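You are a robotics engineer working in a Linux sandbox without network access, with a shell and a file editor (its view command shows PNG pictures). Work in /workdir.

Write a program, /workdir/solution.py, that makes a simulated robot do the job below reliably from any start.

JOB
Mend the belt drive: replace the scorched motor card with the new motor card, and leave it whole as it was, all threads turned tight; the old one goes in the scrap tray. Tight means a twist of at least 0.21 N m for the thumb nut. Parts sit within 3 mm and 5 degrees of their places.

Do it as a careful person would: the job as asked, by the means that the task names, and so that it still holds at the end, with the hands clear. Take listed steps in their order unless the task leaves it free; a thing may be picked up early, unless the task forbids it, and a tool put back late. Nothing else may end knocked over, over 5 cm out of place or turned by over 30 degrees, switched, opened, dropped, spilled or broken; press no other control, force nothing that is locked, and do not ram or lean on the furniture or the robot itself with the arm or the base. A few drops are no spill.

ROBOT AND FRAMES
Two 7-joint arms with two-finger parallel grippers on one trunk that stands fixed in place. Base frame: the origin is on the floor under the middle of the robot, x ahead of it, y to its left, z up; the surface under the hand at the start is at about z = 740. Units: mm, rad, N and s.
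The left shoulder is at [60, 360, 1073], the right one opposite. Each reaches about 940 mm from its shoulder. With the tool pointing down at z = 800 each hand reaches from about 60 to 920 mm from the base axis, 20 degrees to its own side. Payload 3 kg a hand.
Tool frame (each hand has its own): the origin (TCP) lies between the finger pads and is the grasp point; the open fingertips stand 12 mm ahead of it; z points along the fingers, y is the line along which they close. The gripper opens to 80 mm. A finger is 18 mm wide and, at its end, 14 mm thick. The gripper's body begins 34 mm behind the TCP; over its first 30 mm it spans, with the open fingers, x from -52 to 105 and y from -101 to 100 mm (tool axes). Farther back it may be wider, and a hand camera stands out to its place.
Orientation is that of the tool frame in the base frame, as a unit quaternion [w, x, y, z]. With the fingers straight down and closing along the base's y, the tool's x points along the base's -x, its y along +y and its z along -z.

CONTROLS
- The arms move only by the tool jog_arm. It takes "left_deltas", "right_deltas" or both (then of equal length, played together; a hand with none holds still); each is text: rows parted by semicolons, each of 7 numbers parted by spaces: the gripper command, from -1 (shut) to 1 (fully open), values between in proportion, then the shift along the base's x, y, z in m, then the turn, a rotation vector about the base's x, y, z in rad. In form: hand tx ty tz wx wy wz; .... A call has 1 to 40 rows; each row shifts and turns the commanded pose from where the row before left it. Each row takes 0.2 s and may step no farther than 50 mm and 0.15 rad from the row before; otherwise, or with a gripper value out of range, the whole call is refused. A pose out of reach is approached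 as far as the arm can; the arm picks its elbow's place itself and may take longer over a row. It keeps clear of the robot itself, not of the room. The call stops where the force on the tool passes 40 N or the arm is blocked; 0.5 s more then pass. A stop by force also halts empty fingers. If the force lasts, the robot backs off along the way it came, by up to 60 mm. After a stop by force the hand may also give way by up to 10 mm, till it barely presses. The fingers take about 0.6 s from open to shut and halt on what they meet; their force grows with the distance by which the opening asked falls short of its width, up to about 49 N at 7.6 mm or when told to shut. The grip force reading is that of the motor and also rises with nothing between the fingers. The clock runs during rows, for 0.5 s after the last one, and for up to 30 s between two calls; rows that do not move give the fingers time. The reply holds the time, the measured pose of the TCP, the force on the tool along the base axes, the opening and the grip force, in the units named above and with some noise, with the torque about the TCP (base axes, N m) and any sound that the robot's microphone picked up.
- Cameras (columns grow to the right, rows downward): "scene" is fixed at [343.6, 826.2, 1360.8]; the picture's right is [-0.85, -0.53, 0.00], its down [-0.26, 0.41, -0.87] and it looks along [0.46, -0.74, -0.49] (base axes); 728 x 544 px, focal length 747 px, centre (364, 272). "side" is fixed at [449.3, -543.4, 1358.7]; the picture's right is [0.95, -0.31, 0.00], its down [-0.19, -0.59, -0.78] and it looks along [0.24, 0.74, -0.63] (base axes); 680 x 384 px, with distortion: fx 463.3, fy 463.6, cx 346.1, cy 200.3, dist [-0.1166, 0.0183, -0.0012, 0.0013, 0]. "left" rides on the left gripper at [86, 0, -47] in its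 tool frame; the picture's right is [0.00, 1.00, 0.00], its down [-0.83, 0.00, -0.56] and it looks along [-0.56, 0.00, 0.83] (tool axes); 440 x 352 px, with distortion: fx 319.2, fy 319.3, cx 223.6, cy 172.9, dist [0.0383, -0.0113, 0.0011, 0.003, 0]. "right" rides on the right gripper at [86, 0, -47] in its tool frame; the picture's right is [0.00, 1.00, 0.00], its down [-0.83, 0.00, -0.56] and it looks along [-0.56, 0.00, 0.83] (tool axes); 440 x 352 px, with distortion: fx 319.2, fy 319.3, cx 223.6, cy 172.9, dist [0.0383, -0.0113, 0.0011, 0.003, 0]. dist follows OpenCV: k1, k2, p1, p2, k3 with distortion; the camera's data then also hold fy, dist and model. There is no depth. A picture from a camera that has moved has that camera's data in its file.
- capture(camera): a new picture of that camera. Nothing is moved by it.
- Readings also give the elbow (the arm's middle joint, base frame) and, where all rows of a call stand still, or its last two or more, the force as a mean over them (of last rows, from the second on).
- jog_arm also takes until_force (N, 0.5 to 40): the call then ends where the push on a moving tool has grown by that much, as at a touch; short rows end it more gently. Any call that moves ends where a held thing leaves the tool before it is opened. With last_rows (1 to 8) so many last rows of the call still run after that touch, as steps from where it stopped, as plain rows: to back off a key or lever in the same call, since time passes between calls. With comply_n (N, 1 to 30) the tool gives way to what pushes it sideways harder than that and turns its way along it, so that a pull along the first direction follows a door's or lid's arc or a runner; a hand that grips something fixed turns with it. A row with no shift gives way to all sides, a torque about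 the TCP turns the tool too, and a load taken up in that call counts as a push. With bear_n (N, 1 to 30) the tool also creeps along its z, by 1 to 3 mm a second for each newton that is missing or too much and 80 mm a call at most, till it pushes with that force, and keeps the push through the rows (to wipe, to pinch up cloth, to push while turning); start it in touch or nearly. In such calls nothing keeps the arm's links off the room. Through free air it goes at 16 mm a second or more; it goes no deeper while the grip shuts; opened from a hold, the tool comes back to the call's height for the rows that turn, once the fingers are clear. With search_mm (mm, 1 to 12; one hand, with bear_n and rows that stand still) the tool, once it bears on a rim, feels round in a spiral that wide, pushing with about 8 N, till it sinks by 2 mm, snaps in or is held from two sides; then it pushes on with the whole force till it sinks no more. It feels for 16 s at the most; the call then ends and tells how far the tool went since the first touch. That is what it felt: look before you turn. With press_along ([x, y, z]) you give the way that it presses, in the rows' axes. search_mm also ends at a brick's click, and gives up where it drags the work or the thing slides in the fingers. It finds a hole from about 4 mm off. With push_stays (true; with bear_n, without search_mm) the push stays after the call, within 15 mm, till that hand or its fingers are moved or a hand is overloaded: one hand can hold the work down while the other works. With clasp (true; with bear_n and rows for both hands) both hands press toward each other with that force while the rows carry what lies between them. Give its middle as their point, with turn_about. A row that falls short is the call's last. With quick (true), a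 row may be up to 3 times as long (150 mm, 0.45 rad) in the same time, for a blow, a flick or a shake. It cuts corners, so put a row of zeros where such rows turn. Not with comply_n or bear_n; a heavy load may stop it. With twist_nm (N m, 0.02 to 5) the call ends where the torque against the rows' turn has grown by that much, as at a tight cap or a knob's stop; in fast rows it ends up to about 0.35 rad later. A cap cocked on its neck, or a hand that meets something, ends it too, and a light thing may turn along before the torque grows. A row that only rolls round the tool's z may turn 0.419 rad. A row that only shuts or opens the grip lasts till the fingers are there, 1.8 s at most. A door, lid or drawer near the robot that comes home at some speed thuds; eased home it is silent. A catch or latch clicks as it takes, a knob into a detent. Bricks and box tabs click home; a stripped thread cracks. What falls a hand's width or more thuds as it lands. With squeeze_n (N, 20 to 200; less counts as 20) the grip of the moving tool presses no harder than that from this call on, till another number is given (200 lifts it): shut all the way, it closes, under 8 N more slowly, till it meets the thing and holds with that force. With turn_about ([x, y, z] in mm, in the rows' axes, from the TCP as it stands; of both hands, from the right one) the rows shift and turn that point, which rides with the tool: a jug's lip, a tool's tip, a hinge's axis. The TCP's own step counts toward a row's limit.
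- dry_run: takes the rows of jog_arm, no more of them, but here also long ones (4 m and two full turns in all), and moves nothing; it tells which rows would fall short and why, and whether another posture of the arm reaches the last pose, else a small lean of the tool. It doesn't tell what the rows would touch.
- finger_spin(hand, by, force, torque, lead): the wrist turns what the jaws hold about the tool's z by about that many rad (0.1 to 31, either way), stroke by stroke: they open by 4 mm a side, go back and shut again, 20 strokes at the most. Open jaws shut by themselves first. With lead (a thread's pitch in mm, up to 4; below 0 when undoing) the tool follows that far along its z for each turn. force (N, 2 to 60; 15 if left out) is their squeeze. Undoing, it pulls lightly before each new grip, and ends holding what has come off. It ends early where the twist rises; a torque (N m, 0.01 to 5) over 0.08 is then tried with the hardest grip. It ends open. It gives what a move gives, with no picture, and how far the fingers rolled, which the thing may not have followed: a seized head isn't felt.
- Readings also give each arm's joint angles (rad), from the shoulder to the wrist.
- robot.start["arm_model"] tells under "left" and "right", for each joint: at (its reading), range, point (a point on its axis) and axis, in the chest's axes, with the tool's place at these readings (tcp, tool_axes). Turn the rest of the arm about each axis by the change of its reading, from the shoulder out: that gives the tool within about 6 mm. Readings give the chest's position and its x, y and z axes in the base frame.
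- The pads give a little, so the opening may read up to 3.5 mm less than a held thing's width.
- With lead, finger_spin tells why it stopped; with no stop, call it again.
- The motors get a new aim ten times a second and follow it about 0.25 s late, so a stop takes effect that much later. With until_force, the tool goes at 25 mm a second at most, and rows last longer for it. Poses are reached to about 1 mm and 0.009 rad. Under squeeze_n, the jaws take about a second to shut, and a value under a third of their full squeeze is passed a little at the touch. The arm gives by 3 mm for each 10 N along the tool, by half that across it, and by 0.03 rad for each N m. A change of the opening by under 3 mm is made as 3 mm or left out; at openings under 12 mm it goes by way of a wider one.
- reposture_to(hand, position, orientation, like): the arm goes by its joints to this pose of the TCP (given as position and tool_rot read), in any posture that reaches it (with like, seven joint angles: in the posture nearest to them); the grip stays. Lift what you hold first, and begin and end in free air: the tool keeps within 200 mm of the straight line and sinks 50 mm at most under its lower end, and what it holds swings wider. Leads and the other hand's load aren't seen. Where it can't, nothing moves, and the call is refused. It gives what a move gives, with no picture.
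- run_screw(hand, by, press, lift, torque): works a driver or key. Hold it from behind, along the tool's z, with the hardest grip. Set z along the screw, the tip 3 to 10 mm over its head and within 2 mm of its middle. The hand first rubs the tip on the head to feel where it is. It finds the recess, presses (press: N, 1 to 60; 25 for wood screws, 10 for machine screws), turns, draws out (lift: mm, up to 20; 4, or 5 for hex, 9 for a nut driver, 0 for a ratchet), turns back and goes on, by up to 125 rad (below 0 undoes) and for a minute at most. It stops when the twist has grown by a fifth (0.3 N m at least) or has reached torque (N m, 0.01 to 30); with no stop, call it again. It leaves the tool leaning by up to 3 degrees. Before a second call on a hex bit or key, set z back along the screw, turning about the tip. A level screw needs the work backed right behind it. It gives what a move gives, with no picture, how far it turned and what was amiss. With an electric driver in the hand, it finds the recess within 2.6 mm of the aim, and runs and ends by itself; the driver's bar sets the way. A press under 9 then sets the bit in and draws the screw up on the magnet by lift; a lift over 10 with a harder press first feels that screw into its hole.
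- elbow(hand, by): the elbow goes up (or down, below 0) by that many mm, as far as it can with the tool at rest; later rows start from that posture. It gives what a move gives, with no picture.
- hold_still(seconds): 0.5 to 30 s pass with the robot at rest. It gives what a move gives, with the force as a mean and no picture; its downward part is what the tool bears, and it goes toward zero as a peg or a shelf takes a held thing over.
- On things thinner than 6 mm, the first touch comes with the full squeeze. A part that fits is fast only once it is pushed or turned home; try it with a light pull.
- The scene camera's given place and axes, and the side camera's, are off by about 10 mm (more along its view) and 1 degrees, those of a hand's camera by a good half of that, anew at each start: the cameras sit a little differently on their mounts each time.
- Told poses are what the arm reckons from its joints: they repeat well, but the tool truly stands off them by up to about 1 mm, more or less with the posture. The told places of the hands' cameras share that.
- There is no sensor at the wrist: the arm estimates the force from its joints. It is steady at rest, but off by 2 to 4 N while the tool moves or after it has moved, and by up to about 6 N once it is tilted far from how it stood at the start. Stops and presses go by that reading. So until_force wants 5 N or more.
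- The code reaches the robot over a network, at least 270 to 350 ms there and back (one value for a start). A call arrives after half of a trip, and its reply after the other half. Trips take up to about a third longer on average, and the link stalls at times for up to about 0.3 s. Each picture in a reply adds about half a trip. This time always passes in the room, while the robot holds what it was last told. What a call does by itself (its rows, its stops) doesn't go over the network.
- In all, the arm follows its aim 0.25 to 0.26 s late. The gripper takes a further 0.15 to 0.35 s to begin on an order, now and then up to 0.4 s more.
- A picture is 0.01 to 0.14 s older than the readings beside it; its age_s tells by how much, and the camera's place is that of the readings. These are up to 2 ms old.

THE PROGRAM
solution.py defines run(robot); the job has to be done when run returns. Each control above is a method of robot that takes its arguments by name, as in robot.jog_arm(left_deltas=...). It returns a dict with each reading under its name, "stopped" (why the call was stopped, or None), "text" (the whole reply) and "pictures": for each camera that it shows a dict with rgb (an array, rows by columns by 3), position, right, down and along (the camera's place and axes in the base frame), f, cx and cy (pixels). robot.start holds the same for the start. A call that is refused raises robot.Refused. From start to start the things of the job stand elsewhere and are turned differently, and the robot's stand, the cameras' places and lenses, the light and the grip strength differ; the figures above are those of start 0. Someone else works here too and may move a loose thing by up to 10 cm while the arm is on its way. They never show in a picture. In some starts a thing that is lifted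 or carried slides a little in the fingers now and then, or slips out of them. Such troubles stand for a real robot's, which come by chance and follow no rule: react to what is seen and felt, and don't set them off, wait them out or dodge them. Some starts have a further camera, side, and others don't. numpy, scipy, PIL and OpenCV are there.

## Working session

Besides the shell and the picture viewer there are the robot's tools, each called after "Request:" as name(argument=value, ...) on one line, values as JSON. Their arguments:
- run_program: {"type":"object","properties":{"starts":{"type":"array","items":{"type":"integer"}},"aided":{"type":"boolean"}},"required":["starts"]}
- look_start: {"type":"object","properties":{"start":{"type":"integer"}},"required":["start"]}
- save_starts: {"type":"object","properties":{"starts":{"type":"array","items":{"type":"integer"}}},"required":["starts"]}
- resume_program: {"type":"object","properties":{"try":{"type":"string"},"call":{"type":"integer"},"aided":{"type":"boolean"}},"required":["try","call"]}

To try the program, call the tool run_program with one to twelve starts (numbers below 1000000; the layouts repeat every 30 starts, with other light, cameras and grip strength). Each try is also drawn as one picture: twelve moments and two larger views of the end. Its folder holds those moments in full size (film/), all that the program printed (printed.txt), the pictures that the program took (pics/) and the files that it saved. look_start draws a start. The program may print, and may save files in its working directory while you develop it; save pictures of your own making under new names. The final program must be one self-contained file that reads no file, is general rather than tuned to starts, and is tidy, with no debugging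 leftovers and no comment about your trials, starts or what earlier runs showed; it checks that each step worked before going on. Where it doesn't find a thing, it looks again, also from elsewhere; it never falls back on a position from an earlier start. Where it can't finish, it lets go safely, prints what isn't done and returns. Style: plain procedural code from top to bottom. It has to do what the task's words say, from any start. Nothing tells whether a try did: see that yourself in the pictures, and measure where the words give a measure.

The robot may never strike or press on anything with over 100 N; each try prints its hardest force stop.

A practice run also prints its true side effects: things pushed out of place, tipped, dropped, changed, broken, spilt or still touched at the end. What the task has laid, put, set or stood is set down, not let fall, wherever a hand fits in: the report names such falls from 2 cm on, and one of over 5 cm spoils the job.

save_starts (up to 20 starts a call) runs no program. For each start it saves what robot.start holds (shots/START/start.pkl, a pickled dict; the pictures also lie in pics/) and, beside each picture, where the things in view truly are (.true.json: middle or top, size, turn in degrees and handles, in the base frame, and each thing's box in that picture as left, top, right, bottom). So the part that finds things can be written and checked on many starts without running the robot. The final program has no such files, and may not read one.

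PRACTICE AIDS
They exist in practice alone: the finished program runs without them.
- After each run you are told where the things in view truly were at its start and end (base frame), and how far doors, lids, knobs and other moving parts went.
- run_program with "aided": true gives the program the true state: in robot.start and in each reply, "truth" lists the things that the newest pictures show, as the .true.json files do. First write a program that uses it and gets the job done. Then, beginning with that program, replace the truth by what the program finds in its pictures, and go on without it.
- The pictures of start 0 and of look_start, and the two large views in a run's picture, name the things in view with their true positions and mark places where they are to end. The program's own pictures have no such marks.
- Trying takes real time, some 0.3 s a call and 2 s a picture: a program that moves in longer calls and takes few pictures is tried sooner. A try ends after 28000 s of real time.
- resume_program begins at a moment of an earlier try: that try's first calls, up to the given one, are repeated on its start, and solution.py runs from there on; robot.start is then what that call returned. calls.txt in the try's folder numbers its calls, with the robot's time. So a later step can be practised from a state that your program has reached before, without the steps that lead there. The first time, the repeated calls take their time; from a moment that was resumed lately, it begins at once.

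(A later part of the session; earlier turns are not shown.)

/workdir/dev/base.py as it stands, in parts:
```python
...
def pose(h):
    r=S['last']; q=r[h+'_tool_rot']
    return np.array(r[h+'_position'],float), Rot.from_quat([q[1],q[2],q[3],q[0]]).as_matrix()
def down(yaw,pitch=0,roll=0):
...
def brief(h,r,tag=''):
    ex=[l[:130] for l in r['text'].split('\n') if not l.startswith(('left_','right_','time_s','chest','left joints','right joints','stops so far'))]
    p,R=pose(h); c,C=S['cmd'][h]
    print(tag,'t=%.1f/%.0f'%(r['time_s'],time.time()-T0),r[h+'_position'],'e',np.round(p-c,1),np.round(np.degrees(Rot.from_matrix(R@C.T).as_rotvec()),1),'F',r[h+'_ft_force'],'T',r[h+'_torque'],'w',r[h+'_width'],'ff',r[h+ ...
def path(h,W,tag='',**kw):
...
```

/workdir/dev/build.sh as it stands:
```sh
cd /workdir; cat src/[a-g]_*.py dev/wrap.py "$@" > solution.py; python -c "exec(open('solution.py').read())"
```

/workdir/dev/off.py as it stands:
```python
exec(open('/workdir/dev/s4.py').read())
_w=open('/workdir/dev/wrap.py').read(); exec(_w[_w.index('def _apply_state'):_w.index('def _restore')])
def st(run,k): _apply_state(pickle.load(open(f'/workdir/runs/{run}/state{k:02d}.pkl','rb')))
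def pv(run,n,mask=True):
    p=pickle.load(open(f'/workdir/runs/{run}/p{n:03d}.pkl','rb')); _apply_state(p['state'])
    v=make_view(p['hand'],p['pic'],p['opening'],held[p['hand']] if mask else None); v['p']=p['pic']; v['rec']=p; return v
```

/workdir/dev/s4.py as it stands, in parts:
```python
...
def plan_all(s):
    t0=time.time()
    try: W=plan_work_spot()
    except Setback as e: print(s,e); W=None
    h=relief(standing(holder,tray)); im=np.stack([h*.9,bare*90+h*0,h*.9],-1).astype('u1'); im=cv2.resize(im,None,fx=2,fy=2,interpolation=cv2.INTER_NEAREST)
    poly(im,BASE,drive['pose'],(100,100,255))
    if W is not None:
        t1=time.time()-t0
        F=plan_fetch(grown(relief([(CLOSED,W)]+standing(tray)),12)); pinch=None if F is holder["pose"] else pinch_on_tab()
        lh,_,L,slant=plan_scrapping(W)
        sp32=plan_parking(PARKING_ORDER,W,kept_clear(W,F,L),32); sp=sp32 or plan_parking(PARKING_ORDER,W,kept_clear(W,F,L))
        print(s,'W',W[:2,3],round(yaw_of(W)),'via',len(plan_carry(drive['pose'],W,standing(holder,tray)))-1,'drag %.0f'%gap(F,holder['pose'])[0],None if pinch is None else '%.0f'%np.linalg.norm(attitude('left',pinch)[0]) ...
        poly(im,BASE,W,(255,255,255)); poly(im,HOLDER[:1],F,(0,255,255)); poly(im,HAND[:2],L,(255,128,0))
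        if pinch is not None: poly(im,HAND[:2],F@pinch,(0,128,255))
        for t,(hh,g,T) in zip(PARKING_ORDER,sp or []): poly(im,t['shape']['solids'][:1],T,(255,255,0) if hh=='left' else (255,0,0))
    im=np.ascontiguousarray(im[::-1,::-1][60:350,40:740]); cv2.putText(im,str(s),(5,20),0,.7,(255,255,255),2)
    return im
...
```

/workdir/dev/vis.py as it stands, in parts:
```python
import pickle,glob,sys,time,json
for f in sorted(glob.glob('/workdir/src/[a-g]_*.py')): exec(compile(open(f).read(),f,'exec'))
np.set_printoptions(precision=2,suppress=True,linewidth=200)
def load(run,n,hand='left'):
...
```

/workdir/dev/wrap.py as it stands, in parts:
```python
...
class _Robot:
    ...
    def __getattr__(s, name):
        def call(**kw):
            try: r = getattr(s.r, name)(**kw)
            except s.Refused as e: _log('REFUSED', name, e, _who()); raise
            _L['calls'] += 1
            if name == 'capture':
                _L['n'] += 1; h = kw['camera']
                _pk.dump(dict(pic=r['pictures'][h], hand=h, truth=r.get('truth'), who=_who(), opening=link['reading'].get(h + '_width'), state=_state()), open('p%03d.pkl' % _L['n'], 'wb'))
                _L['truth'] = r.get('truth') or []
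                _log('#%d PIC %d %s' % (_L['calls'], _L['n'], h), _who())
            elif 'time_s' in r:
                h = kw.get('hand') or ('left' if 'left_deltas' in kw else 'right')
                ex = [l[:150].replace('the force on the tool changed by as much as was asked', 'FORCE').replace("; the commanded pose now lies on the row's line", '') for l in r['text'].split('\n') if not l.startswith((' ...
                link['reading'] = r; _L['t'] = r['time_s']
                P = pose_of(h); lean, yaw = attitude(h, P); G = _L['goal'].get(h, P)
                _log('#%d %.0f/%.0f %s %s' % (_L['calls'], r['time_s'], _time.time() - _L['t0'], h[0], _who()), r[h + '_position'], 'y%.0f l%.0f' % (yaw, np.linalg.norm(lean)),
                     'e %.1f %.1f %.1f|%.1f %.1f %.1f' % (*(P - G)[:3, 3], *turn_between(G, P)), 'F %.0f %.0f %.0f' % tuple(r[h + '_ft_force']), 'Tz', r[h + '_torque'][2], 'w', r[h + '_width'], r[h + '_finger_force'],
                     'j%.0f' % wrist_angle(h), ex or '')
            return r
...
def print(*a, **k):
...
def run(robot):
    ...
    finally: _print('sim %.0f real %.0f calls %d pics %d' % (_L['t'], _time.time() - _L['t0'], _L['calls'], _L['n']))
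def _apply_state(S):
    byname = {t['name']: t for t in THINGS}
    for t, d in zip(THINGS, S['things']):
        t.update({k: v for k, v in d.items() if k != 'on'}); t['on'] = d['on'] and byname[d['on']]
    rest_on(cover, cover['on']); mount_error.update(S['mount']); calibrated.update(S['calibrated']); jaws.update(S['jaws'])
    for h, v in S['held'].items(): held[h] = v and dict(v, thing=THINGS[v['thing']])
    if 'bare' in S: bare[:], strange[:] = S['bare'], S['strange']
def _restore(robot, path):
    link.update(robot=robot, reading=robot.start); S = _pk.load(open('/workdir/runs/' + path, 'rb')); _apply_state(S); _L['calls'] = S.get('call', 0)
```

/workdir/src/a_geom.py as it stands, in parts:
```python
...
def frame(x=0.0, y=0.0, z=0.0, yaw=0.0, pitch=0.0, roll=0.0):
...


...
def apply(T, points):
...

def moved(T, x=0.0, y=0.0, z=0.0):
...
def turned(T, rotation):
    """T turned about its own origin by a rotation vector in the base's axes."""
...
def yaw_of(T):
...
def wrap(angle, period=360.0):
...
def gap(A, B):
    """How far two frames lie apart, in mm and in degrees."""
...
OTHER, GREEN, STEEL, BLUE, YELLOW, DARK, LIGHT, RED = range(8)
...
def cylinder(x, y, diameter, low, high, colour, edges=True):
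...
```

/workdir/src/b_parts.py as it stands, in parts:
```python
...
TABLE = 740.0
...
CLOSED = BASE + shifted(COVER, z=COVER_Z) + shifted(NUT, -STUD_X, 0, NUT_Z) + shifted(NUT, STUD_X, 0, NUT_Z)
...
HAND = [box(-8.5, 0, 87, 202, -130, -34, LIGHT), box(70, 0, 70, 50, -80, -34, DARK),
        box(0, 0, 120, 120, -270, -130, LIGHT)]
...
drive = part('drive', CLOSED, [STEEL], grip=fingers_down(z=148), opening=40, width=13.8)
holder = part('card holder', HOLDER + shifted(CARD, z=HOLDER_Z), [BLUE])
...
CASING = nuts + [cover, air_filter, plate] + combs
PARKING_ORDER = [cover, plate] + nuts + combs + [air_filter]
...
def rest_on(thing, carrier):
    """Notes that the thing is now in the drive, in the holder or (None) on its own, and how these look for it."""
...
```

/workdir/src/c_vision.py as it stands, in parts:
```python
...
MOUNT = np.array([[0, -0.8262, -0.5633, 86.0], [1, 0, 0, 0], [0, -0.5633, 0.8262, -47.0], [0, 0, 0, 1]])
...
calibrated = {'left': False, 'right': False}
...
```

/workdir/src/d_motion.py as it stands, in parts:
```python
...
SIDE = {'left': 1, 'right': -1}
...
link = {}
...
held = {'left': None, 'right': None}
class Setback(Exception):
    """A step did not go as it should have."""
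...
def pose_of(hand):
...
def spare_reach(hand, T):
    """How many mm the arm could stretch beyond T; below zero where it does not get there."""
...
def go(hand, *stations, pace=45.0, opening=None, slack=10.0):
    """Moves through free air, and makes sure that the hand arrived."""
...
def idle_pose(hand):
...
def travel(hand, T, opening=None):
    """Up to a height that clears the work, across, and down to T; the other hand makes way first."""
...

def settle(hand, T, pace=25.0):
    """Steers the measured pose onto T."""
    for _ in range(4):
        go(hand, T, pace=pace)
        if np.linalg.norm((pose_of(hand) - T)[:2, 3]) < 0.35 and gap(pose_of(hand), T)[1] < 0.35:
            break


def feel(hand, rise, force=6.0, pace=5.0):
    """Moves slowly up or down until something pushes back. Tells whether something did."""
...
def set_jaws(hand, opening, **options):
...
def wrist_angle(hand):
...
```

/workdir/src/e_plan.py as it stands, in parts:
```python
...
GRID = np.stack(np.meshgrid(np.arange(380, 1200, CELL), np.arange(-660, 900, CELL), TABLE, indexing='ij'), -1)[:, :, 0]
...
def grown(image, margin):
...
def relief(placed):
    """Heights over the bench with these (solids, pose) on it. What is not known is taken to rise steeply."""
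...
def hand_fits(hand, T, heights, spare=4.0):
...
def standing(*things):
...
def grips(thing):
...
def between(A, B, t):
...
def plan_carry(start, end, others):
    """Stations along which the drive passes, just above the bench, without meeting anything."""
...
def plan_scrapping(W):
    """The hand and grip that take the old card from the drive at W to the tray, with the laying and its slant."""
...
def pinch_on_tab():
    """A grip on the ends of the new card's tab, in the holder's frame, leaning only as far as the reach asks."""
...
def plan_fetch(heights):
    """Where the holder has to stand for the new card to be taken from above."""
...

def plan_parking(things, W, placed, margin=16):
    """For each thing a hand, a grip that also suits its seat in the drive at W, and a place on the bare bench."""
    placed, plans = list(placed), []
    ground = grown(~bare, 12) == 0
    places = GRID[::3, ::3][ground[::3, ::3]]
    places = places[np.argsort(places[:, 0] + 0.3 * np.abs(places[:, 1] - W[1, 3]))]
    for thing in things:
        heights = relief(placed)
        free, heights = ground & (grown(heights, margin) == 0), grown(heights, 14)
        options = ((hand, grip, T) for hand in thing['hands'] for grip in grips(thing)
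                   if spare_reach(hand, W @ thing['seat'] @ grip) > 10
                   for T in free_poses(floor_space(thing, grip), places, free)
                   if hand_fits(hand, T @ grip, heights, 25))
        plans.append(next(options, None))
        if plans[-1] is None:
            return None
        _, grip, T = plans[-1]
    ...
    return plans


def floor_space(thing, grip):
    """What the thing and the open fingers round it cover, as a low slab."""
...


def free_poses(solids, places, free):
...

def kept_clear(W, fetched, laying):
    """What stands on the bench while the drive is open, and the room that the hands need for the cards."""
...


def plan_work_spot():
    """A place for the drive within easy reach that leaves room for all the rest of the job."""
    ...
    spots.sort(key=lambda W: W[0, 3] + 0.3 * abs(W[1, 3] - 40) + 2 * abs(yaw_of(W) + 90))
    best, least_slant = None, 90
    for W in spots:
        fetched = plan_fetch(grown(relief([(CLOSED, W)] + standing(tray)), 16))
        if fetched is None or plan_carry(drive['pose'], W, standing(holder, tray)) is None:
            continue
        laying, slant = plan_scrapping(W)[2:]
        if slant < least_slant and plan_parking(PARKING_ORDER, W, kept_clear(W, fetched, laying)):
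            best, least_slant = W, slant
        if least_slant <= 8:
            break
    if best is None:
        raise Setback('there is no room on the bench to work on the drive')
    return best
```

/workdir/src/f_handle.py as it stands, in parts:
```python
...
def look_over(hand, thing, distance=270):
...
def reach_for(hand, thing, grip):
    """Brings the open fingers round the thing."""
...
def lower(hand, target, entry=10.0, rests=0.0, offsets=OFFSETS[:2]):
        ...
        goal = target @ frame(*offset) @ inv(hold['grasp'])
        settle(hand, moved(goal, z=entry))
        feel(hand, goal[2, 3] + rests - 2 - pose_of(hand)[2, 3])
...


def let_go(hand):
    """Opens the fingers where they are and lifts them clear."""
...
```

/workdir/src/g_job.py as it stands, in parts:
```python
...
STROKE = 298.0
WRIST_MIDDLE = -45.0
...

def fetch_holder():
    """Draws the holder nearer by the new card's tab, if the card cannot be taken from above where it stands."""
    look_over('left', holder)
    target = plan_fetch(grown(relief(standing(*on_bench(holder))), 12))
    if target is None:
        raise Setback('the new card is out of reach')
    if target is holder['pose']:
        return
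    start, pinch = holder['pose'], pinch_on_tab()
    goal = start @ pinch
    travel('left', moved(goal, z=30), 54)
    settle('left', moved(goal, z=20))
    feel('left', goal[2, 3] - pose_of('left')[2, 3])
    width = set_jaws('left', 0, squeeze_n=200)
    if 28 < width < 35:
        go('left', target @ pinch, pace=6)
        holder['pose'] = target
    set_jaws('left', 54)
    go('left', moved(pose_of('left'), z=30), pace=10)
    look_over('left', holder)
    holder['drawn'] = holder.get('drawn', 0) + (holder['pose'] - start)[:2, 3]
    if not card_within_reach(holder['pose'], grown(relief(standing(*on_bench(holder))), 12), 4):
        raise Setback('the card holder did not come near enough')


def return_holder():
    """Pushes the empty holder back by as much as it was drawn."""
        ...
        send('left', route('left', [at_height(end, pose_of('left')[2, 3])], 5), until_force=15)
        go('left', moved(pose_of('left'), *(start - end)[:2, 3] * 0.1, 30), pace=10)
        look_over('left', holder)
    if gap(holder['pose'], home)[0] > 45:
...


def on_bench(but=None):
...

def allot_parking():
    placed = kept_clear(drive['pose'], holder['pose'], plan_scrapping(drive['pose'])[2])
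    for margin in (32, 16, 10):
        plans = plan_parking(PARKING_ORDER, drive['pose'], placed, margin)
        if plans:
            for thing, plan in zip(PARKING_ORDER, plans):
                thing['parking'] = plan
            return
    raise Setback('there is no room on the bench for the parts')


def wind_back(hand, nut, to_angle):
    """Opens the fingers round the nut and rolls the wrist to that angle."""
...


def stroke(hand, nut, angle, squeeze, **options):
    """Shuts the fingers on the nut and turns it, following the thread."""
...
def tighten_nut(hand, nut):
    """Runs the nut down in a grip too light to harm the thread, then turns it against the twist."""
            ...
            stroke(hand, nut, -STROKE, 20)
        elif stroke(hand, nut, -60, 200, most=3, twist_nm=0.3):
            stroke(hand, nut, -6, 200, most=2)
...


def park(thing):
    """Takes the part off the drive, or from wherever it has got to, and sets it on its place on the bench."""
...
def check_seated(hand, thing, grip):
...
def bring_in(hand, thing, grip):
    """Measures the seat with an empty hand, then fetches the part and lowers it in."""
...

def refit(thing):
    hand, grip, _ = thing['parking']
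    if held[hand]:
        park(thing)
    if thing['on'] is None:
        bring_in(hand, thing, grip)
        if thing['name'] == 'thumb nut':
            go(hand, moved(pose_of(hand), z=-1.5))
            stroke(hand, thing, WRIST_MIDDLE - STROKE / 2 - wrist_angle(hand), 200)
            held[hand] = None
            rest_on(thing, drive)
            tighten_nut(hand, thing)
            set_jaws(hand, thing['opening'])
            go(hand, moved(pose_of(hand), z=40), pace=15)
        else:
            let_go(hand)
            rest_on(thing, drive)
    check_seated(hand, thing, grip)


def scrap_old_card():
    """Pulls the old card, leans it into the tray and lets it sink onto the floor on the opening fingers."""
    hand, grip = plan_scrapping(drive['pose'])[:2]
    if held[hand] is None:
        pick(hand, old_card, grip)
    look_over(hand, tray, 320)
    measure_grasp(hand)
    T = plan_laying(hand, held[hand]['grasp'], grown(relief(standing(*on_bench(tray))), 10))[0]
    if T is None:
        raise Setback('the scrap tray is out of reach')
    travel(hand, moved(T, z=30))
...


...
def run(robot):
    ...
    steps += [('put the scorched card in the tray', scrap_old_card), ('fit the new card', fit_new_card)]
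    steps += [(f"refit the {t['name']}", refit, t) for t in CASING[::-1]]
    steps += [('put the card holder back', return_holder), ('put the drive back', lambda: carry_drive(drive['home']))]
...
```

```bash
cd /workdir && cp -r src dev/src_bak1 && python - <<'E'
import re
def sub(path, old, new, count=1):
    s=open(path).read(); assert s.count(old)>=1, (path, old); open(path,'w').write(s.replace(old,new,count))
D='src/d_motion.py'; E='src/e_plan.py'; F='src/f_handle.py'; G='src/g_job.py'
sub(D,'''def settle(hand, T, pace=25.0):
    """Steers the measured pose onto T."""
    for _ in range(4):
        go(hand, T, pace=pace)
        if np.linalg.norm((pose_of(hand) - T)[:2, 3]) < 0.35 and gap(pose_of(hand), T)[1] < 0.35:
            break
''','''def settle(hand, T, within=0.8):
    """Steers the measured pose onto T, always from above, so that the joints' play lies as it will further down."""
    go(hand, T, pace=25)
    for _ in range(3):
        if np.linalg.norm((pose_of(hand) - T)[:2, 3]) < within and gap(pose_of(hand), T)[1] < within:
            break
        go(hand, moved(T, z=6), T, pace=6.5)
''')
sub(F,"settle(hand, moved(goal, z=entry))","settle(hand, moved(goal, z=entry), 0.45)")
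sub(E,'''def plan_parking(things, W, placed, margin=16):
    """For each thing a hand, a grip that also suits its seat in the drive at W, and a place on the bare bench."""
    placed, plans = list(placed), []
''','''def plan_parking(W, fetched, laying, margin=16):
    """For each part a hand, a grip that also suits its seat in the drive at W, and a place on the bare bench."""
    placed, plans = [(CLOSED, W), (holder['shape']['solids'], fetched)] + standing(tray), []
    shadow = [dict(corners=apply(laying, s['corners']) * [1, 1, 0] + [0, 0, TABLE + 1]) for s in HAND]
    elbow_room = [([cylinder(0, 0, 120, 0, 1, OTHER)], fetched), (shadow, np.eye(4))]
''')
sub(E,'''    for thing in things:
        heights = relief(placed)
''','''    for thing in PARKING_ORDER:
        heights = relief(placed + elbow_room if thing is cover else placed)
''')
s=open(E).read(); a=s.index('def kept_clear'); b=s.index('def plan_work_spot'); open(E,'w').write(s[:a]+s[b:])
sub(E,"plan_parking(PARKING_ORDER, W, kept_clear(W, fetched, laying))","plan_parking(W, fetched, laying)")
sub(G,'''    placed = kept_clear(drive['pose'], holder['pose'], plan_scrapping(drive['pose'])[2])
    for margin in (32, 16, 10):
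        plans = plan_parking(PARKING_ORDER, drive['pose'], placed, margin)
''','''    laying = plan_scrapping(drive['pose'])[2]
    for margin in (32, 16, 10) if laying is not None else ():
        plans = plan_parking(drive['pose'], holder['pose'], laying, margin)
''')
s=open(G).read(); a=s.index('def fetch_holder'); b=s.index('def return_holder')
open(G,'w').write(s[:a]+'''def fetch_holder():
    """Draws the holder nearer by the new card's tab until the card can be taken from above."""
    look_over('left', holder)
    for _ in range(8):
        start, pinch = holder['pose'], pinch_on_tab()
        target = plan_fetch(grown(relief(standing(*on_bench(holder))), 10))
        if target is start:
            return
        if target is None:
            break
        longest = 110 if pinch[1, 3] > -3 else 35  # a pinch at the tab's edge lets the holder rock
        target, goal = between(start, target, min(1, longest / gap(start, target)[0])), start @ pinch
        travel('left', moved(goal, z=30), 54)
        settle('left', moved(goal, z=20))
        feel('left', goal[2, 3] - pose_of('left')[2, 3])
        if 28 < set_jaws('left', 0, squeeze_n=200) < 35:
            go('left', target @ pinch, pace=6)
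            holder['pose'] = target
        set_jaws('left', 54)
        go('left', moved(pose_of('left'), z=30), pace=10)
        look_over('left', holder)
        holder['drawn'] = holder.get('drawn', 0) + (holder['pose'] - start)[:2, 3]
    raise Setback('the new card is out of reach')


'''+s[b:])
s=open(G).read(); a=s.index('def refit'); b=s.index('def scrap_old_card')
open(G,'w').write(s[:a]+'''def refit(thing):
    hand, grip, _ = thing['parking']
    if held[hand]:
        park(thing)
    if thing['on'] is None:
        bring_in(hand, thing, grip)
        let_go(hand)
        rest_on(thing, drive)
    check_seated(hand, thing, grip)


def refit_nut(nut):
    hand, grip, _ = nut['parking']
    if held[hand]:
        park(nut)
    if nut['on'] is None:
        bring_in(hand, nut, grip)
        go(hand, moved(pose_of(hand), z=-1.5))
        stroke(hand, nut, WRIST_MIDDLE - STROKE / 2 - wrist_angle(hand), 200)
        held[hand] = None
        rest_on(nut, drive)
    else:
        reach_for(hand, nut, grip)
    tighten_nut(hand, nut)
    set_jaws(hand, nut['opening'])
    go(hand, moved(pose_of(hand), z=40), pace=15)
    check_seated(hand, nut, grip)


'''+s[b:])
sub(G,'''steps += [(f"refit the {t['name']}", refit, t) for t in CASING[::-1]]''','''steps += [(f"refit the {t['name']}", refit_nut if t['name'] == 'thumb nut' else refit, t) for t in CASING[::-1]]''')
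E
sed -i 's/plan_parking(PARKING_ORDER,W,kept_clear(W,F,L),32)/plan_parking(W,F,L,32)/; s/plan_parking(PARKING_ORDER,W,kept_clear(W,F,L))/plan_parking(W,F,L)/' dev/s4.py
cat > dev/s9.py <<'E'
exec(open('/workdir/dev/off.py').read())
st('014_start52',1)
im=plan_all(22)
E
python dev/s9.py; python dev/s7.py
```

```text
22 there is no room on the bench to work on the drive
31 W [624. 120.] -90 via 0 drag 0 None slant 0 left True llllllr 1.9s
32 W [624.  40.] -90 via 0 drag 50 20 slant 0 right True llllllr 2.0s
33 W [664.  20.] -90 via 0 drag 0 None slant 0 right False llllllr 2.9s
34 W [624.  40.] -90 via 0 drag 0 None slant 0 right True lllllll 1.9s
35 W [632.  40.] -90 via 0 drag 0 None slant 0 left True rllllll 2.2s
37 W [632.  20.] -90 via 0 drag 110 30 slant 0 right True llllllr 2.8s
38 W [624. -80.] -90 via 1 drag 80 20 slant 8 right True llllllr 2.8s
41 W [672.  20.] -90 via 0 drag 40 20 slant 0 right False lllllrr 3.0s
42 W [632.  40.] -90 via 0 drag 0 None slant 0 right True lrlllll 2.1s
51 W [680. -20.] -90 via 0 drag 160 55 slant 0 right True llllrrr 11.1s
52 W [672. 180.] -90 via 0 drag 120 40 slant 8 left False lllllll 2.4s
59 W [672.  20.] -90 via 0 drag 130 55 slant 0 right False llllllr 2.6s
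```

```bash
cd /workdir && cat > dev/s9.py <<'E'
exec(open('/workdir/dev/off.py').read())
st('014_start52',1)
ALL=list(PARKING_ORDER)
for x,y,yaw in ((680,180,-90),(680,200,-90),(680,220,-90),(700,220,-70),(680,200,-70),(680,200,-110)):
    W=frame(x,y,TABLE,yaw)
    Fs=[plan_fetch(grown(relief([(CLOSED, W)] + standing(tray)), m)) for m in (16,12,8,4)]; sc=plan_scrapping(W)
    print(x,y,yaw,[None if F is None else F[:2,3] for F in Fs],sc[0],sc[3],[round(spare_reach('right',W@t['seat']@grips(t)[1])) for t in CASING+[new_card]])
    F=next((F for F in Fs if F is not None),None)
    if F is not None and sc[2] is not None:
        for n in range(1,8):
            PARKING_ORDER=ALL[:n]
            P=plan_parking(W, F, sc[2])
            print('   ',PARKING_ORDER[n-1]['name'],P and (P[-1][0],P[-1][2][:2,3],round(yaw_of(P[-1][2]))))
print(GRID[bare][:,0].min(), GRID[bare][:,1].max())
E
python dev/s9.py
```

```text
680 180 -90 [array([815.29, 459.03]), array([815.29, 459.03]), array([815.29, 459.03]), array([815.29, 459.03])] left 90 [-79, 22, -27, -26, -26, -132, -82, -52]
680 200 -90 [array([815.29, 459.03]), array([815.29, 459.03]), array([815.29, 459.03]), array([815.29, 459.03])] left 16 [-93, 10, -40, -39, -40, -144, -93, -65]
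    cover ('left', array([680., 576.]), -90)
    fan plate None
    thumb nut None
    thumb nut None
    card comb None
    card comb None
    air filter None
680 220 -90 [None, None, None, None] left 8 [-108, -3, -53, -53, -53, -157, -105, -79]
700 220 -70 [None, None, None, array([815.29, 459.03])] left 8 [-100, -42, -68, -68, -68, -179, -151, -83]
    cover ('left', array([680., 576.]), -90)
    fan plate None
    thumb nut None
    thumb nut None
    card comb None
    card comb None
    air filter None
680 200 -70 [array([815.29, 459.03]), array([815.29, 459.03]), array([815.29, 459.03]), array([815.29, 459.03])] left 16 [-72, -14, -40, -39, -40, -151, -123, -55]
    cover ('left', array([680., 576.]), -90)
    fan plate None
    thumb nut None
    thumb nut None
    card comb None
    card comb None
    air filter None
680 200 -110 [array([815.29, 459.03]), array([815.29, 459.03]), array([815.29, 459.03]), array([815.29, 459.03])] left 0 [-108, 27, -40, -39, -40, -127, -57, -73]
    cover ('left', array([680., 576.]), -90)
    fan plate None
    thumb nut None
    thumb nut None
    card comb None
    card comb None
    air filter None
596.0 756.0
```

```bash
cd /workdir && python - <<'E'
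def sub(path, old, new, count=1):
    s=open(path).read(); assert s.count(old)>=1, (path, old); open(path,'w').write(s.replace(old,new,count))
D='src/d_motion.py'; E='src/e_plan.py'; F='src/f_handle.py'; G='src/g_job.py'
s=open(E).read(); a=s.index('def plan_parking'); b=s.index('def floor_space')
open(E,'w').write(s[:a]+'''def fill_bench(W, fetched, laying, margin, spread):
    """For each part a hand, a grip that also suits its seat in the drive at W, and a place on the bare bench."""
    placed, plans = [(CLOSED, W), (holder['shape']['solids'], fetched)] + standing(tray), []
    shadow = [dict(corners=apply(laying, s['corners']) * [1, 1, 0] + [0, 0, TABLE + 1]) for s in HAND]
    elbow_room = [([cylinder(0, 0, 120, 0, 1, OTHER)], fetched), (shadow, np.eye(4))]
    ground = grown(~bare, 12) == 0
    places = GRID[::3, ::3][ground[::3, ::3]]
    places = places[np.argsort(places[:, 0] + spread * np.abs(places[:, 1] - W[1, 3]))]
    for thing in PARKING_ORDER:
        heights = relief(placed + elbow_room if thing is cover else placed)
        free, heights = ground & (grown(heights, margin) == 0), grown(heights, 14)
        options = ((hand, grip, T) for hand in thing['hands'] for grip in grips(thing)
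                   if spare_reach(hand, W @ thing['seat'] @ grip) > 10
                   for T in free_poses(floor_space(thing, grip), places, free)
                   if hand_fits(hand, T @ grip, heights, 25))
        plans.append(next(options, None))
        if plans[-1] is None:
            return None
        _, grip, T = plans[-1]
        placed.append((thing['shape']['solids'] + floor_space(thing, grip), T))
    return plans


def plan_parking(W, fetched, laying, margins):
    """Fills the bench from the drive outward, or else from its ends inward, with the widest margin that fits."""
    tries = (fill_bench(W, fetched, laying, margin, spread) for margin in margins for spread in (0.3, -0.3))
    return next(filter(None, tries), None)


'''+s[b:])
s=open(E).read(); a=s.index('    best, least_slant = None, 90')
open(E,'w').write(s[:a]+'''    best, least_slant = None, 90
    for margin in (16, 10):
        for W in spots:
            fetched = plan_fetch(grown(relief([(CLOSED, W)] + standing(tray)), margin))
            if fetched is None or plan_carry(drive['pose'], W, standing(holder, tray)) is None:
                continue
            laying, slant = plan_scrapping(W)[2:]
            if slant < least_slant and plan_parking(W, fetched, laying, [margin]):
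                best, least_slant = W, slant
            if least_slant <= 8:
                break
        if best is not None:
            return best
    raise Setback('there is no room on the bench to work on the drive')


''')
s=open(G).read(); a=s.index('def allot_parking'); b=s.index('def wind_back')
open(G,'w').write(s[:a]+'''def allot_parking():
    laying = plan_scrapping(drive['pose'])[2]
    plans = laying is not None and plan_parking(drive['pose'], holder['pose'], laying, (32, 16, 10, 6))
    if not plans:
        raise Setback('there is no room on the bench for the parts')
    for thing, plan in zip(PARKING_ORDER, plans):
        thing['parking'] = plan


'''+s[b:])
E
sed -i 's/plan_parking(W,F,L,32)/plan_parking(W,F,L,[32])/; s/plan_parking(W,F,L)/plan_parking(W,F,L,[16,10])/' dev/s4.py
cat > dev/s9.py <<'E'
exec(open('/workdir/dev/off.py').read())
st('014_start52',1)
im=plan_all(22)
E
python dev/s9.py; python dev/s7.py; sh dev/build.sh
```

```text
22 W [680. 200.] -90 via 0 drag 130 55 slant 16 left True lllllrl 9.8s
31 W [624. 120.] -90 via 0 drag 0 None slant 0 left True llllllr 2.1s
32 W [624.  40.] -90 via 0 drag 50 20 slant 0 right True llllllr 2.0s
33 W [664.  20.] -90 via 0 drag 0 None slant 0 right False llllllr 3.0s
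34 W [624.  40.] -90 via 0 drag 0 None slant 0 right True lllllll 2.0s
35 W [632.  40.] -90 via 0 drag 0 None slant 0 left True rllllll 2.3s
37 W [632.  20.] -90 via 0 drag 110 30 slant 0 right True llllllr 2.8s
38 W [624. -80.] -90 via 1 drag 80 20 slant 8 right True llllllr 2.9s
41 W [672.  20.] -90 via 0 drag 40 20 slant 0 right False lllllrr 3.0s
42 W [632.  40.] -90 via 0 drag 0 None slant 0 right True lrlllll 2.1s
51 W [680. -20.] -90 via 0 drag 160 55 slant 0 right True llllrrr 11.2s
52 W [672. 180.] -90 via 0 drag 120 40 slant 8 left True llllrrl 1.7s
59 W [672.  20.] -90 via 0 drag 130 55 slant 0 right False llllllr 2.2s
```

```bash
cd /workdir && cat > dev/mock.py <<'E'
# kinematic mock: catches Python errors in the flow
import sys,glob,pickle,os
src=''.join(open(f).read() for f in sorted(glob.glob('/workdir/src/[a-g]_*.py'))); exec(compile(src,'src','exec'))
_w=open('/workdir/dev/wrap.py').read(); exec(_w[_w.index('def _apply_state'):_w.index('def _restore')])
run_name=sys.argv[1] if len(sys.argv)>1 else '014_start0'
PIC=pickle.load(open(f'/workdir/runs/{run_name}/p001.pkl','rb'))['pic']
class R:
    class Refused(Exception): pass
    def __init__(s):
        s.T={h:idle_pose(h) for h in SIDE}; s.w={h:80 for h in SIDE}; s.j={h:0.0 for h in SIDE}; s.t=0; s.n=0; s.start=s.read(None)
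    def read(s,stopped):
        r=dict(stopped=stopped,text='snap',time_s=s.t)
        for h,T in s.T.items():
            x,y,z,w=Rotation.from_matrix(T[:3,:3]).as_quat()
            r.update({h+'_position':list(T[:3,3]),h+'_tool_rot':[w,x,y,z],h+'_width':s.w[h],h+'_joint angles':[0]*6+[np.radians(s.j[h])],h+'_ft_force':[0,0,0],h+'_torque':[0,0,0],h+'_finger_force':30})
        return r
    def jog_arm(s,**k):
        h='left' if 'left_deltas' in k else 'right'; rows=[list(map(float,r.split())) for r in k[h+'_deltas'].split(';')]; assert len(rows)<=40
        s.n+=1; s.t+=0.9
        for g,*d in rows:
            d=np.array(d); assert np.linalg.norm(d[:3])<=.0501 and abs(g)<=1,(d,g)
            roll=abs(d[3:]@s.T[h][:3,2])/max(np.linalg.norm(d[3:]),1e-9)>.999
            assert np.linalg.norm(d[3:])<=(.419 if roll else .1501),d
            s.T[h]=moved(turned(s.T[h],np.degrees(d[3:])),*d[:3]*1000); s.j[h]+=np.degrees(d[5]); s.t+=.2
            if spare_reach(h,s.T[h])<0 and not roll: print('   out of reach',h,s.T[h][:3,3].round(),round(spare_reach(h,s.T[h])),sys._getframe(3).f_code.co_name)
            w=(g+1)*40
            if w<1 and s.w[h]>(held[h]['thing']['width'] if held[h] else -1)+.01:
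                f=sys._getframe(); w=0
                while f:
                    if f.f_code.co_name in('grasp','stroke'): w=(f.f_locals.get('thing') or f.f_locals.get('nut'))['width']; break
                    if f.f_code.co_name=='fetch_holder': w=31.5; break
                    f=f.f_back
                s.w[h]=max(w,0) if s.w[h]>w+5 or w else s.w[h]
            elif w>=1: s.w[h]=w
        return s.read('twist' if 'twist_nm' in k else None)
    def capture(s,camera):
        C=s.T[camera]@MOUNT; s.t+=.5
        return dict(pictures={camera:dict(PIC,right=C[:3,0],down=C[:3,1],along=C[:3,2],position=C[:3,3])})
    def hold_still(s,seconds): s.t+=seconds+.4; return s.read(None)
def survey():
    _apply_state(pickle.load(open(f'/workdir/runs/{run_name}/state01.pkl','rb'))); calibrated.update(left=True,right=True)
def search(view,shape,guesses,radius,keep=3): return guesses[0],0.9
_fit=fit
def fit(views,shape,place,sigma,reaches=(1,),x=None):
    _fit(views,shape,place,sigma,reaches[-1:],x); return (np.zeros(len(sigma)) if x is None else x),0.9
_lk=likeness
def likeness(view,shape,T): _lk(view,shape,T); return 0.8,1.0
_p=persist
def persist(step,*a):
    r=link['robot']; print('%5.0f %4d'%(r.t,r.n),step.__name__,a[0]['name'] if a and isinstance(a[0],dict) else ''); return _p(step,*a)
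if len(sys.argv)>2: exec(open(sys.argv[2]).read())
r=R(); run(r); print('end',r.t,r.n)
E
python dev/mock.py 014_start37 2>&1 | tail -60
```

```text
   out of reach left [632.  97. 890.] -1000 undo_nut
   out of reach left [632.  97. 892.] -1000 undo_nut
   out of reach left [632.  97. 896.] -1000 undo_nut
   out of reach left [632.  97. 900.] -1000 undo_nut
   out of reach left [632.  97. 902.] -1000 undo_nut
   out of reach left [632.  97. 930.] -1000 travel
Trying again: the thumb nut slipped out of the fingers.
  144   55 park thumb nut
   out of reach left [632. -57. 885.] -1000 undo_nut
   out of reach left [632. -57. 886.] -1000 undo_nut
   out of reach left [632. -57. 886.] -1000 undo_nut
   out of reach left [632. -57. 887.] -1000 undo_nut
   out of reach left [632. -57. 888.] -1000 undo_nut
   out of reach left [632. -57. 889.] -1000 undo_nut
   out of reach left [632. -57. 890.] -1000 undo_nut
   out of reach left [632. -57. 892.] -1000 undo_nut
   out of reach left [632. -57. 896.] -1000 undo_nut
   out of reach left [632. -57. 900.] -1000 undo_nut
   out of reach left [632. -57. 902.] -1000 undo_nut
   out of reach left [632. -57. 930.] -1000 travel
Trying again: the thumb nut slipped out of the fingers.
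  240   89 park cover
  266  101 park air filter
  294  113 park fan plate
  326  125 park card comb
  352  137 park card comb
  379  149 scrap_old_card 
  420  162 fit_new_card 
  469  181 refit card comb
  500  194 refit card comb
  528  207 refit fan plate
  560  220 refit air filter
  594  234 refit cover
  627  248 refit_nut thumb nut
   out of reach left [632. -57. 885.] -1000 tighten_nut
   out of reach left [632. -57. 884.] -1000 tighten_nut
   out of reach left [632. -57. 884.] -1000 tighten_nut
   out of reach left [632. -57. 883.] -1000 tighten_nut
   out of reach left [632. -57. 882.] -1000 tighten_nut
   out of reach left [632. -57. 881.] -1000 tighten_nut
   out of reach left [632. -57. 880.] -1000 tighten_nut
   out of reach left [632. -57. 880.] -1000 tighten_nut
   out of reach left [632. -57. 879.] -1000 tighten_nut
  736  283 refit_nut thumb nut
   out of reach left [632.  97. 886.] -1000 tighten_nut
   out of reach left [632.  97. 885.] -1000 tighten_nut
   out of reach left [632.  97. 885.] -1000 tighten_nut
   out of reach left [632.  97. 884.] -1000 tighten_nut
   out of reach left [632.  97. 883.] -1000 tighten_nut
   out of reach left [632.  97. 882.] -1000 tighten_nut
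   out of reach left [632.  97. 881.] -1000 tighten_nut
   out of reach left [632.  97. 881.] -1000 tighten_nut
   out of reach left [632.  97. 880.] -1000 tighten_nut
  842  318 return_holder 
Trying again: the card holder is not back in its place.
Trying again: the card holder is not back in its place.
Trying again: the card holder is not back in its place.
Trying again: the card holder is not back in its place.
Giving up: the card holder is not back in its place. Not done: put the card holder back; put the drive back.
end 1102.8000000000725 400
```

```bash
cd /workdir && python - <<'E'
def sub(path, old, new, count=1):
    s=open(path).read(); assert s.count(old)>=1, (path, old); open(path,'w').write(s.replace(old,new,count))
G='src/g_job.py'
sub(G,'''        go('left', moved(pose_of('left'), *(start - end)[:2, 3] * 0.1, 30), pace=10)
''','''        holder['pose'] = moved(holder['pose'], *(pose_of('left') - start)[:2, 3]) @ frame(y=-16)
        go('left', moved(pose_of('left'), *(start - end)[:2, 3] * 0.1, 30), pace=10)
''')
E
python dev/mock.py 014_start37 2>&1 | grep -v "out of reach" | tail -6; sh dev/build.sh
```

```text
  594  234 refit cover
  627  248 refit_nut thumb nut
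  736  283 refit_nut thumb nut
  842  318 return_holder 
  862  324 <lambda> 
end 896.0000000000387 338
```

Request:
run_program(starts=[0,37,41,35,59,52], aided=true)

```text
start 0: the program crashed; ended at 666 s after 321 calls; force stops 0; side effects: dr motor card is still touched; picture: runs/016_start0/film.png
truly, at the start (base frame, mm): drive chassis middle [739.0, 178.0, 810.0], turned -71.0 degrees; drive cover middle [739.0, 178.0, 842.0], turned -71.0 degrees; motor card middle [836.0, 451.0, 781.0], turned -102.0 degrees; thumb nut middle [714.0, 251.0, 878.0], turned -71.0 degrees; thumb nut middle [764.0, 106.0, 878.0], turned -71.0 degrees; scrap top [757.0, -99.0, 744.0], turned -90.0 degrees; scrap tray middle [757.0, -99.0, 752.0], turned -90.0 degrees
truly, at the end (base frame, mm): drive chassis middle [624.0, 98.0, 810.0], turned -91.0 degrees; card comb middle [609.0, -217.0, 749.0], turned -91.0 degrees; air filter middle [596.0, -336.0, 747.0], turned 0.0 degrees; drive cover middle [632.0, 323.0, 794.0], turned -91.0 degrees; speed card middle [654.0, 98.0, 791.0], turned -91.0 degrees; motor card middle [621.0, 95.0, 938.0], turned -90.0 degrees; brake card middle [594.0, 99.0, 791.0], turned -91.0 degrees; thumb nut middle [583.0, -120.0, 748.0], turned 45.0 degrees; thumb nut middle [767.0, 95.0, 748.0], turned -106.0 degrees; scorched motor card middle [776.0, -83.0, 747.0], turned -91.0 degrees; scrap top [757.0, -100.0, 744.0], turned -90.0 degrees; scrap tray middle [757.0, -100.0, 752.0], turned -90.0 degrees; leaflet middle [997.0, 231.0, 873.0], turned -90.0 degrees; loupe middle [610.0, -680.0, 767.0], turned -90.0 degrees; swab tube middle [618.0, -750.0, 782.0], turned -90.0 degrees
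Trying again: the fingers did not get round the card comb.
Trying again: the new card does not go down into its place.
sim 665 real 1597 calls 321 pics 53
Traceback (most recent call last):
  File "solution.py", line 1503, in run
    try: _run(_Robot(robot))
         ~~~~^^^^^^^^^^^^^^^
  File "solution.py", line 1410, in run
    persist(*steps[0][1:])
    ~~~~~~~^^^^^^^^^^^^^^^
  File "solution.py", line 1468, in _g
    r = f(*a, **k)
  File "solution.py", line 1132, in persist
    return step(*arguments)
  File "solution.py", line 1374, in fit_new_card
    grip = max(grips(new_card), key=lambda g: min(spare_reach('left', T @ g)
  File "solution.py", line 1374, in <lambda>
    grip = max(grips(new_card), key=lambda g: min(spare_reach('left', T @ g)
                                              ~~~^^^^^^^^^^^^^^^^^^^^^^^^^^^
  File "solution.py", line 1374, in <genexpr>
    grip = max(grips(new_card), key=lambda g: min(spare_reach('left', T @ g)
                                                                      ~~^~~
ValueError: matmul: Input operand 0 does not have enough dimensions (has 0, gufunc core with signature (n?,k),(k,m?)->(n?,m?) requires 1)

start 37: the program ran to its end; ended at 484 s after 196 calls; force stops 0; side effects: none; picture: runs/016_start37/film.png
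truly, at the start (base frame, mm): drive chassis middle [695.0, 168.0, 810.0], turned -135.0 degrees; drive cover middle [695.0, 168.0, 842.0], turned -135.0 degrees; motor card middle [909.0, 216.0, 781.0], turned -73.0 degrees; thumb nut middle [750.0, 223.0, 878.0], turned -135.0 degrees; thumb nut middle [641.0, 113.0, 878.0], turned -135.0 degrees; scrap top [788.0, -170.0, 744.0], turned -114.0 degrees; scrap tray middle [788.0, -170.0, 752.0], turned -114.0 degrees
truly, at the end (base frame, mm): drive chassis middle [632.0, 22.0, 810.0], turned -90.0 degrees; card comb middle [632.0, 64.0, 814.0], turned -90.0 degrees; card comb middle [631.0, -20.0, 814.0], turned -90.0 degrees; fan plate middle [621.0, 456.0, 750.0], turned -91.0 degrees; air filter middle [596.0, -324.0, 747.0], turned 0.0 degrees; drive cover middle [633.0, 240.0, 794.0], turned -90.0 degrees; speed card middle [662.0, 22.0, 791.0], turned -90.0 degrees; motor card middle [800.0, 209.0, 781.0], turned -73.0 degrees; brake card middle [602.0, 22.0, 791.0], turned -90.0 degrees; thumb nut middle [583.0, -192.0, 748.0], turned 45.0 degrees; thumb nut middle [740.0, 410.0, 748.0], turned -17.0 degrees; scorched motor card middle [632.0, 22.0, 791.0], turned -90.0 degrees; scrap top [788.0, -170.0, 744.0], turned -114.0 degrees
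Trying again: the fingers did not get round the card comb.
Trying again: the fingers did not get round the card comb.
Trying again: the fingers did not get round the card comb.
Trying again: the fingers did not get round the card comb.
Giving up: the fingers did not get round the card comb. Not done: take off the card comb; take off the card comb; put the scorched card in the tray; fit the new card; refit the card comb; refit the card comb; refit the fan plate; refit the air filter; refit the cover; refit the thumb nut; refit the thumb nut; put the card holder back; put the drive back.
sim 484 real 1147 calls 196 pics 29

start 41: the program ran to its end; ended at 641 s after 284 calls; force stops 0; side effects: dr burnt card was dropped, not set down; picture: runs/016_start41/film.png
truly, at the start (base frame, mm): drive chassis middle [788.0, -49.0, 810.0], turned -152.0 degrees; drive cover middle [788.0, -49.0, 842.0], turned -152.0 degrees; motor card middle [875.0, 275.0, 781.0], turned -104.0 degrees; thumb nut middle [856.0, -14.0, 878.0], turned -152.0 degrees; thumb nut middle [720.0, -85.0, 878.0], turned -152.0 degrees; scrap top [805.0, -273.0, 744.0], turned -91.0 degrees
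truly, at the end (base frame, mm): drive chassis middle [680.0, 42.0, 810.0], turned -91.0 degrees; card comb middle [668.0, -169.0, 749.0], turned -90.0 degrees; card comb middle [644.0, -253.0, 749.0], turned 0.0 degrees; fan plate middle [669.0, 443.0, 750.0], turned -90.0 degrees; air filter middle [644.0, -372.0, 747.0], turned 0.0 degrees; drive cover middle [680.0, 251.0, 794.0], turned -90.0 degrees; speed card middle [710.0, 42.0, 791.0], turned -91.0 degrees; motor card middle [835.0, 279.0, 781.0], turned -104.0 degrees; brake card middle [651.0, 42.0, 791.0], turned -91.0 degrees; thumb nut middle [752.0, 467.0, 748.0], turned 43.0 degrees; thumb nut middle [810.0, 468.0, 748.0], turned 43.0 degrees; scorched motor card middle [804.0, -254.0, 747.0], turned -117.0 degrees; scrap top [805.0, -271.0, 744.0], turned -91.0 degrees
Trying again: the fingers did not get round the card comb.
Trying again: the fingers did not get round the card comb.
Trying again: the scorched card slipped out of the fingers.
Trying again: the scorched card cannot be made out.
Trying again: the scorched card cannot be made out.
Trying again: the scorched card cannot be made out.
Giving up: the scorched card cannot be made out. Not done: put the scorched card in the tray; fit the new card; refit the card comb; refit the card comb; refit the fan plate; refit the air filter; refit the cover; refit the thumb nut; refit the thumb nut; put the card holder back; put the drive back.
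sim 640 real 1437 calls 284 pics 65

start 35: the program ran to its end; ended at 546 s after 225 calls; force stops 0; side effects: none; picture: runs/016_start35/film.png
truly, at the start (base frame, mm): drive chassis middle [761.0, 95.0, 810.0], turned -52.0 degrees; drive cover middle [761.0, 95.0, 842.0], turned -52.0 degrees; motor card middle [754.0, 369.0, 781.0], turned -61.0 degrees; thumb nut middle [714.0, 155.0, 878.0], turned -52.0 degrees; thumb nut middle [809.0, 34.0, 878.0], turned -52.0 degrees; scrap top [733.0, -180.0, 744.0], turned -110.0 degrees; scrap tray middle [733.0, -180.0, 752.0], turned -110.0 degrees; card holder middle [754.0, 369.0, 752.0], turned -61.0 degrees
truly, at the end (base frame, mm): drive chassis middle [624.0, 41.0, 810.0], turned -90.0 degrees; card comb middle [620.0, 516.0, 749.0], turned 45.0 degrees; card comb middle [624.0, -1.0, 814.0], turned -90.0 degrees; fan plate middle [620.0, 253.0, 750.0], turned -90.0 degrees; air filter middle [788.0, 493.0, 747.0], turned -135.0 degrees; drive cover middle [633.0, -395.0, 794.0], turned -89.0 degrees; speed card middle [654.0, 41.0, 791.0], turned -90.0 degrees; motor card middle [754.0, 369.0, 781.0], turned -61.0 degrees; brake card middle [594.0, 41.0, 791.0], turned -90.0 degrees; thumb nut middle [582.0, -167.0, 748.0], turned 44.0 degrees; thumb nut middle [583.0, 408.0, 748.0], turned 74.0 degrees; scorched motor card middle [624.0, 41.0, 791.0], turned -90.0 degrees; scrap top [733.0, -180.0, 744.0], turned -110.0 degrees
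Trying again: the fingers did not get round the card comb.
Trying again: the fingers did not get round the card comb.
Trying again: the fingers did not get round the card comb.
Trying again: the fingers did not get round the card comb.
Trying again: the fingers did not get round the card comb.
Trying again: the fingers did not get round the card comb.
Trying again: the fingers did not get round the card comb.
Trying again: the fingers did not get round the card comb.
Giving up: the fingers did not get round the card comb. Not done: take off the card comb; put the scorched card in the tray; fit the new card; refit the card comb; refit the card comb; refit the fan plate; refit the air filter; refit the cover; refit the thumb nut; refit the thumb nut; put the card holder back; put the drive back.
sim 546 real 1153 calls 225 pics 34

start 59: the program ran to its end; ended at 843 s after 351 calls; force stops 0; side effects: none; picture: runs/016_start59/film.png
truly, at the start (base frame, mm): drive chassis middle [750.0, 130.0, 810.0], turned -147.0 degrees; drive cover middle [750.0, 130.0, 842.0], turned -147.0 degrees; motor card middle [954.0, 237.0, 781.0], turned -116.0 degrees; thumb nut middle [815.0, 171.0, 878.0], turned -147.0 degrees; thumb nut middle [685.0, 88.0, 878.0], turned -147.0 degrees; scrap top [803.0, -217.0, 744.0], turned -129.0 degrees; scrap tray middle [803.0, -217.0, 752.0], turned -129.0 degrees
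truly, at the end (base frame, mm): drive chassis middle [672.0, 20.0, 810.0], turned -91.0 degrees; card comb middle [644.0, -168.0, 749.0], turned 0.0 degrees; card comb middle [644.0, -336.0, 749.0], turned 0.0 degrees; fan plate middle [669.0, 456.0, 750.0], turned -90.0 degrees; air filter middle [643.0, -467.0, 747.0], turned 0.0 degrees; drive cover middle [680.0, 239.0, 794.0], turned -91.0 degrees; speed card middle [702.0, 19.0, 791.0], turned -91.0 degrees; motor card middle [672.0, 20.0, 791.0], turned -91.0 degrees; brake card middle [641.0, 20.0, 791.0], turned -91.0 degrees; thumb nut middle [788.0, 408.0, 748.0], turned -46.0 degrees; thumb nut middle [789.0, 481.0, 748.0], turned -16.0 degrees; scorched motor card middle [817.0, -230.0, 747.0], turned -126.0 degrees; scrap top [803.0, -217.0, 744.0], turned -129.0 degrees
Trying again: the drive is not to be seen.
Trying again: the drive is not to be seen.
Trying again: the right arm fell short.
Trying again: the right arm fell short.
Giving up: the right arm fell short. Not done: refit the card comb; refit the card comb; refit the fan plate; refit the air filter; refit the cover; refit the thumb nut; refit the thumb nut; put the card holder back; put the drive back.
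sim 842 real 1773 calls 351 pics 76

start 52: the program ran to its end; ended at 483 s after 196 calls; force stops 1, the hardest at 40 N; side effects: none; picture: runs/016_start52/film.png
truly, at the start (base frame, mm): drive chassis middle [822.0, 255.0, 810.0], turned -119.0 degrees; drive cover middle [822.0, 255.0, 842.0], turned -119.0 degrees; motor card middle [942.0, 483.0, 781.0], turned -65.0 degrees; thumb nut middle [860.0, 322.0, 878.0], turned -119.0 degrees; thumb nut middle [785.0, 188.0, 878.0], turned -119.0 degrees; scrap top [810.0, 24.0, 744.0], turned -166.0 degrees; scrap tray middle [810.0, 24.0, 752.0], turned -166.0 degrees
truly, at the end (base frame, mm): drive chassis middle [673.0, 180.0, 810.0], turned -90.0 degrees; card comb middle [673.0, 222.0, 814.0], turned -90.0 degrees; card comb middle [672.0, 138.0, 814.0], turned -90.0 degrees; air filter middle [812.0, 240.0, 747.0], turned -179.0 degrees; drive cover middle [679.0, 383.0, 794.0], turned -89.0 degrees; speed card middle [703.0, 180.0, 791.0], turned -90.0 degrees; motor card middle [833.0, 466.0, 781.0], turned -65.0 degrees; brake card middle [643.0, 180.0, 791.0], turned -90.0 degrees; thumb nut middle [628.0, -36.0, 748.0], turned 45.0 degrees; thumb nut middle [629.0, -133.0, 748.0], turned 44.0 degrees; scorched motor card middle [673.0, 180.0, 791.0], turned -90.0 degrees; scrap top [810.0, 24.0, 744.0], turned -166.0 degrees; loupe middle [660.0, -630.0, 767.0], turned -90.0 degrees
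Trying again: the fingers did not get round the card comb.
Trying again: the fingers did not get round the card comb.
Trying again: the fingers did not get round the card comb.
Trying again: the fingers did not get round the card comb.
Giving up: the fingers did not get round the card comb. Not done: take off the card comb; take off the card comb; put the scorched card in the tray; fit the new card; refit the card comb; refit the card comb; refit the fan plate; refit the air filter; refit the cover; refit the thumb nut; refit the thumb nut; put the card holder back; put the drive back.
sim 483 real 1110 calls 196 pics 29
```

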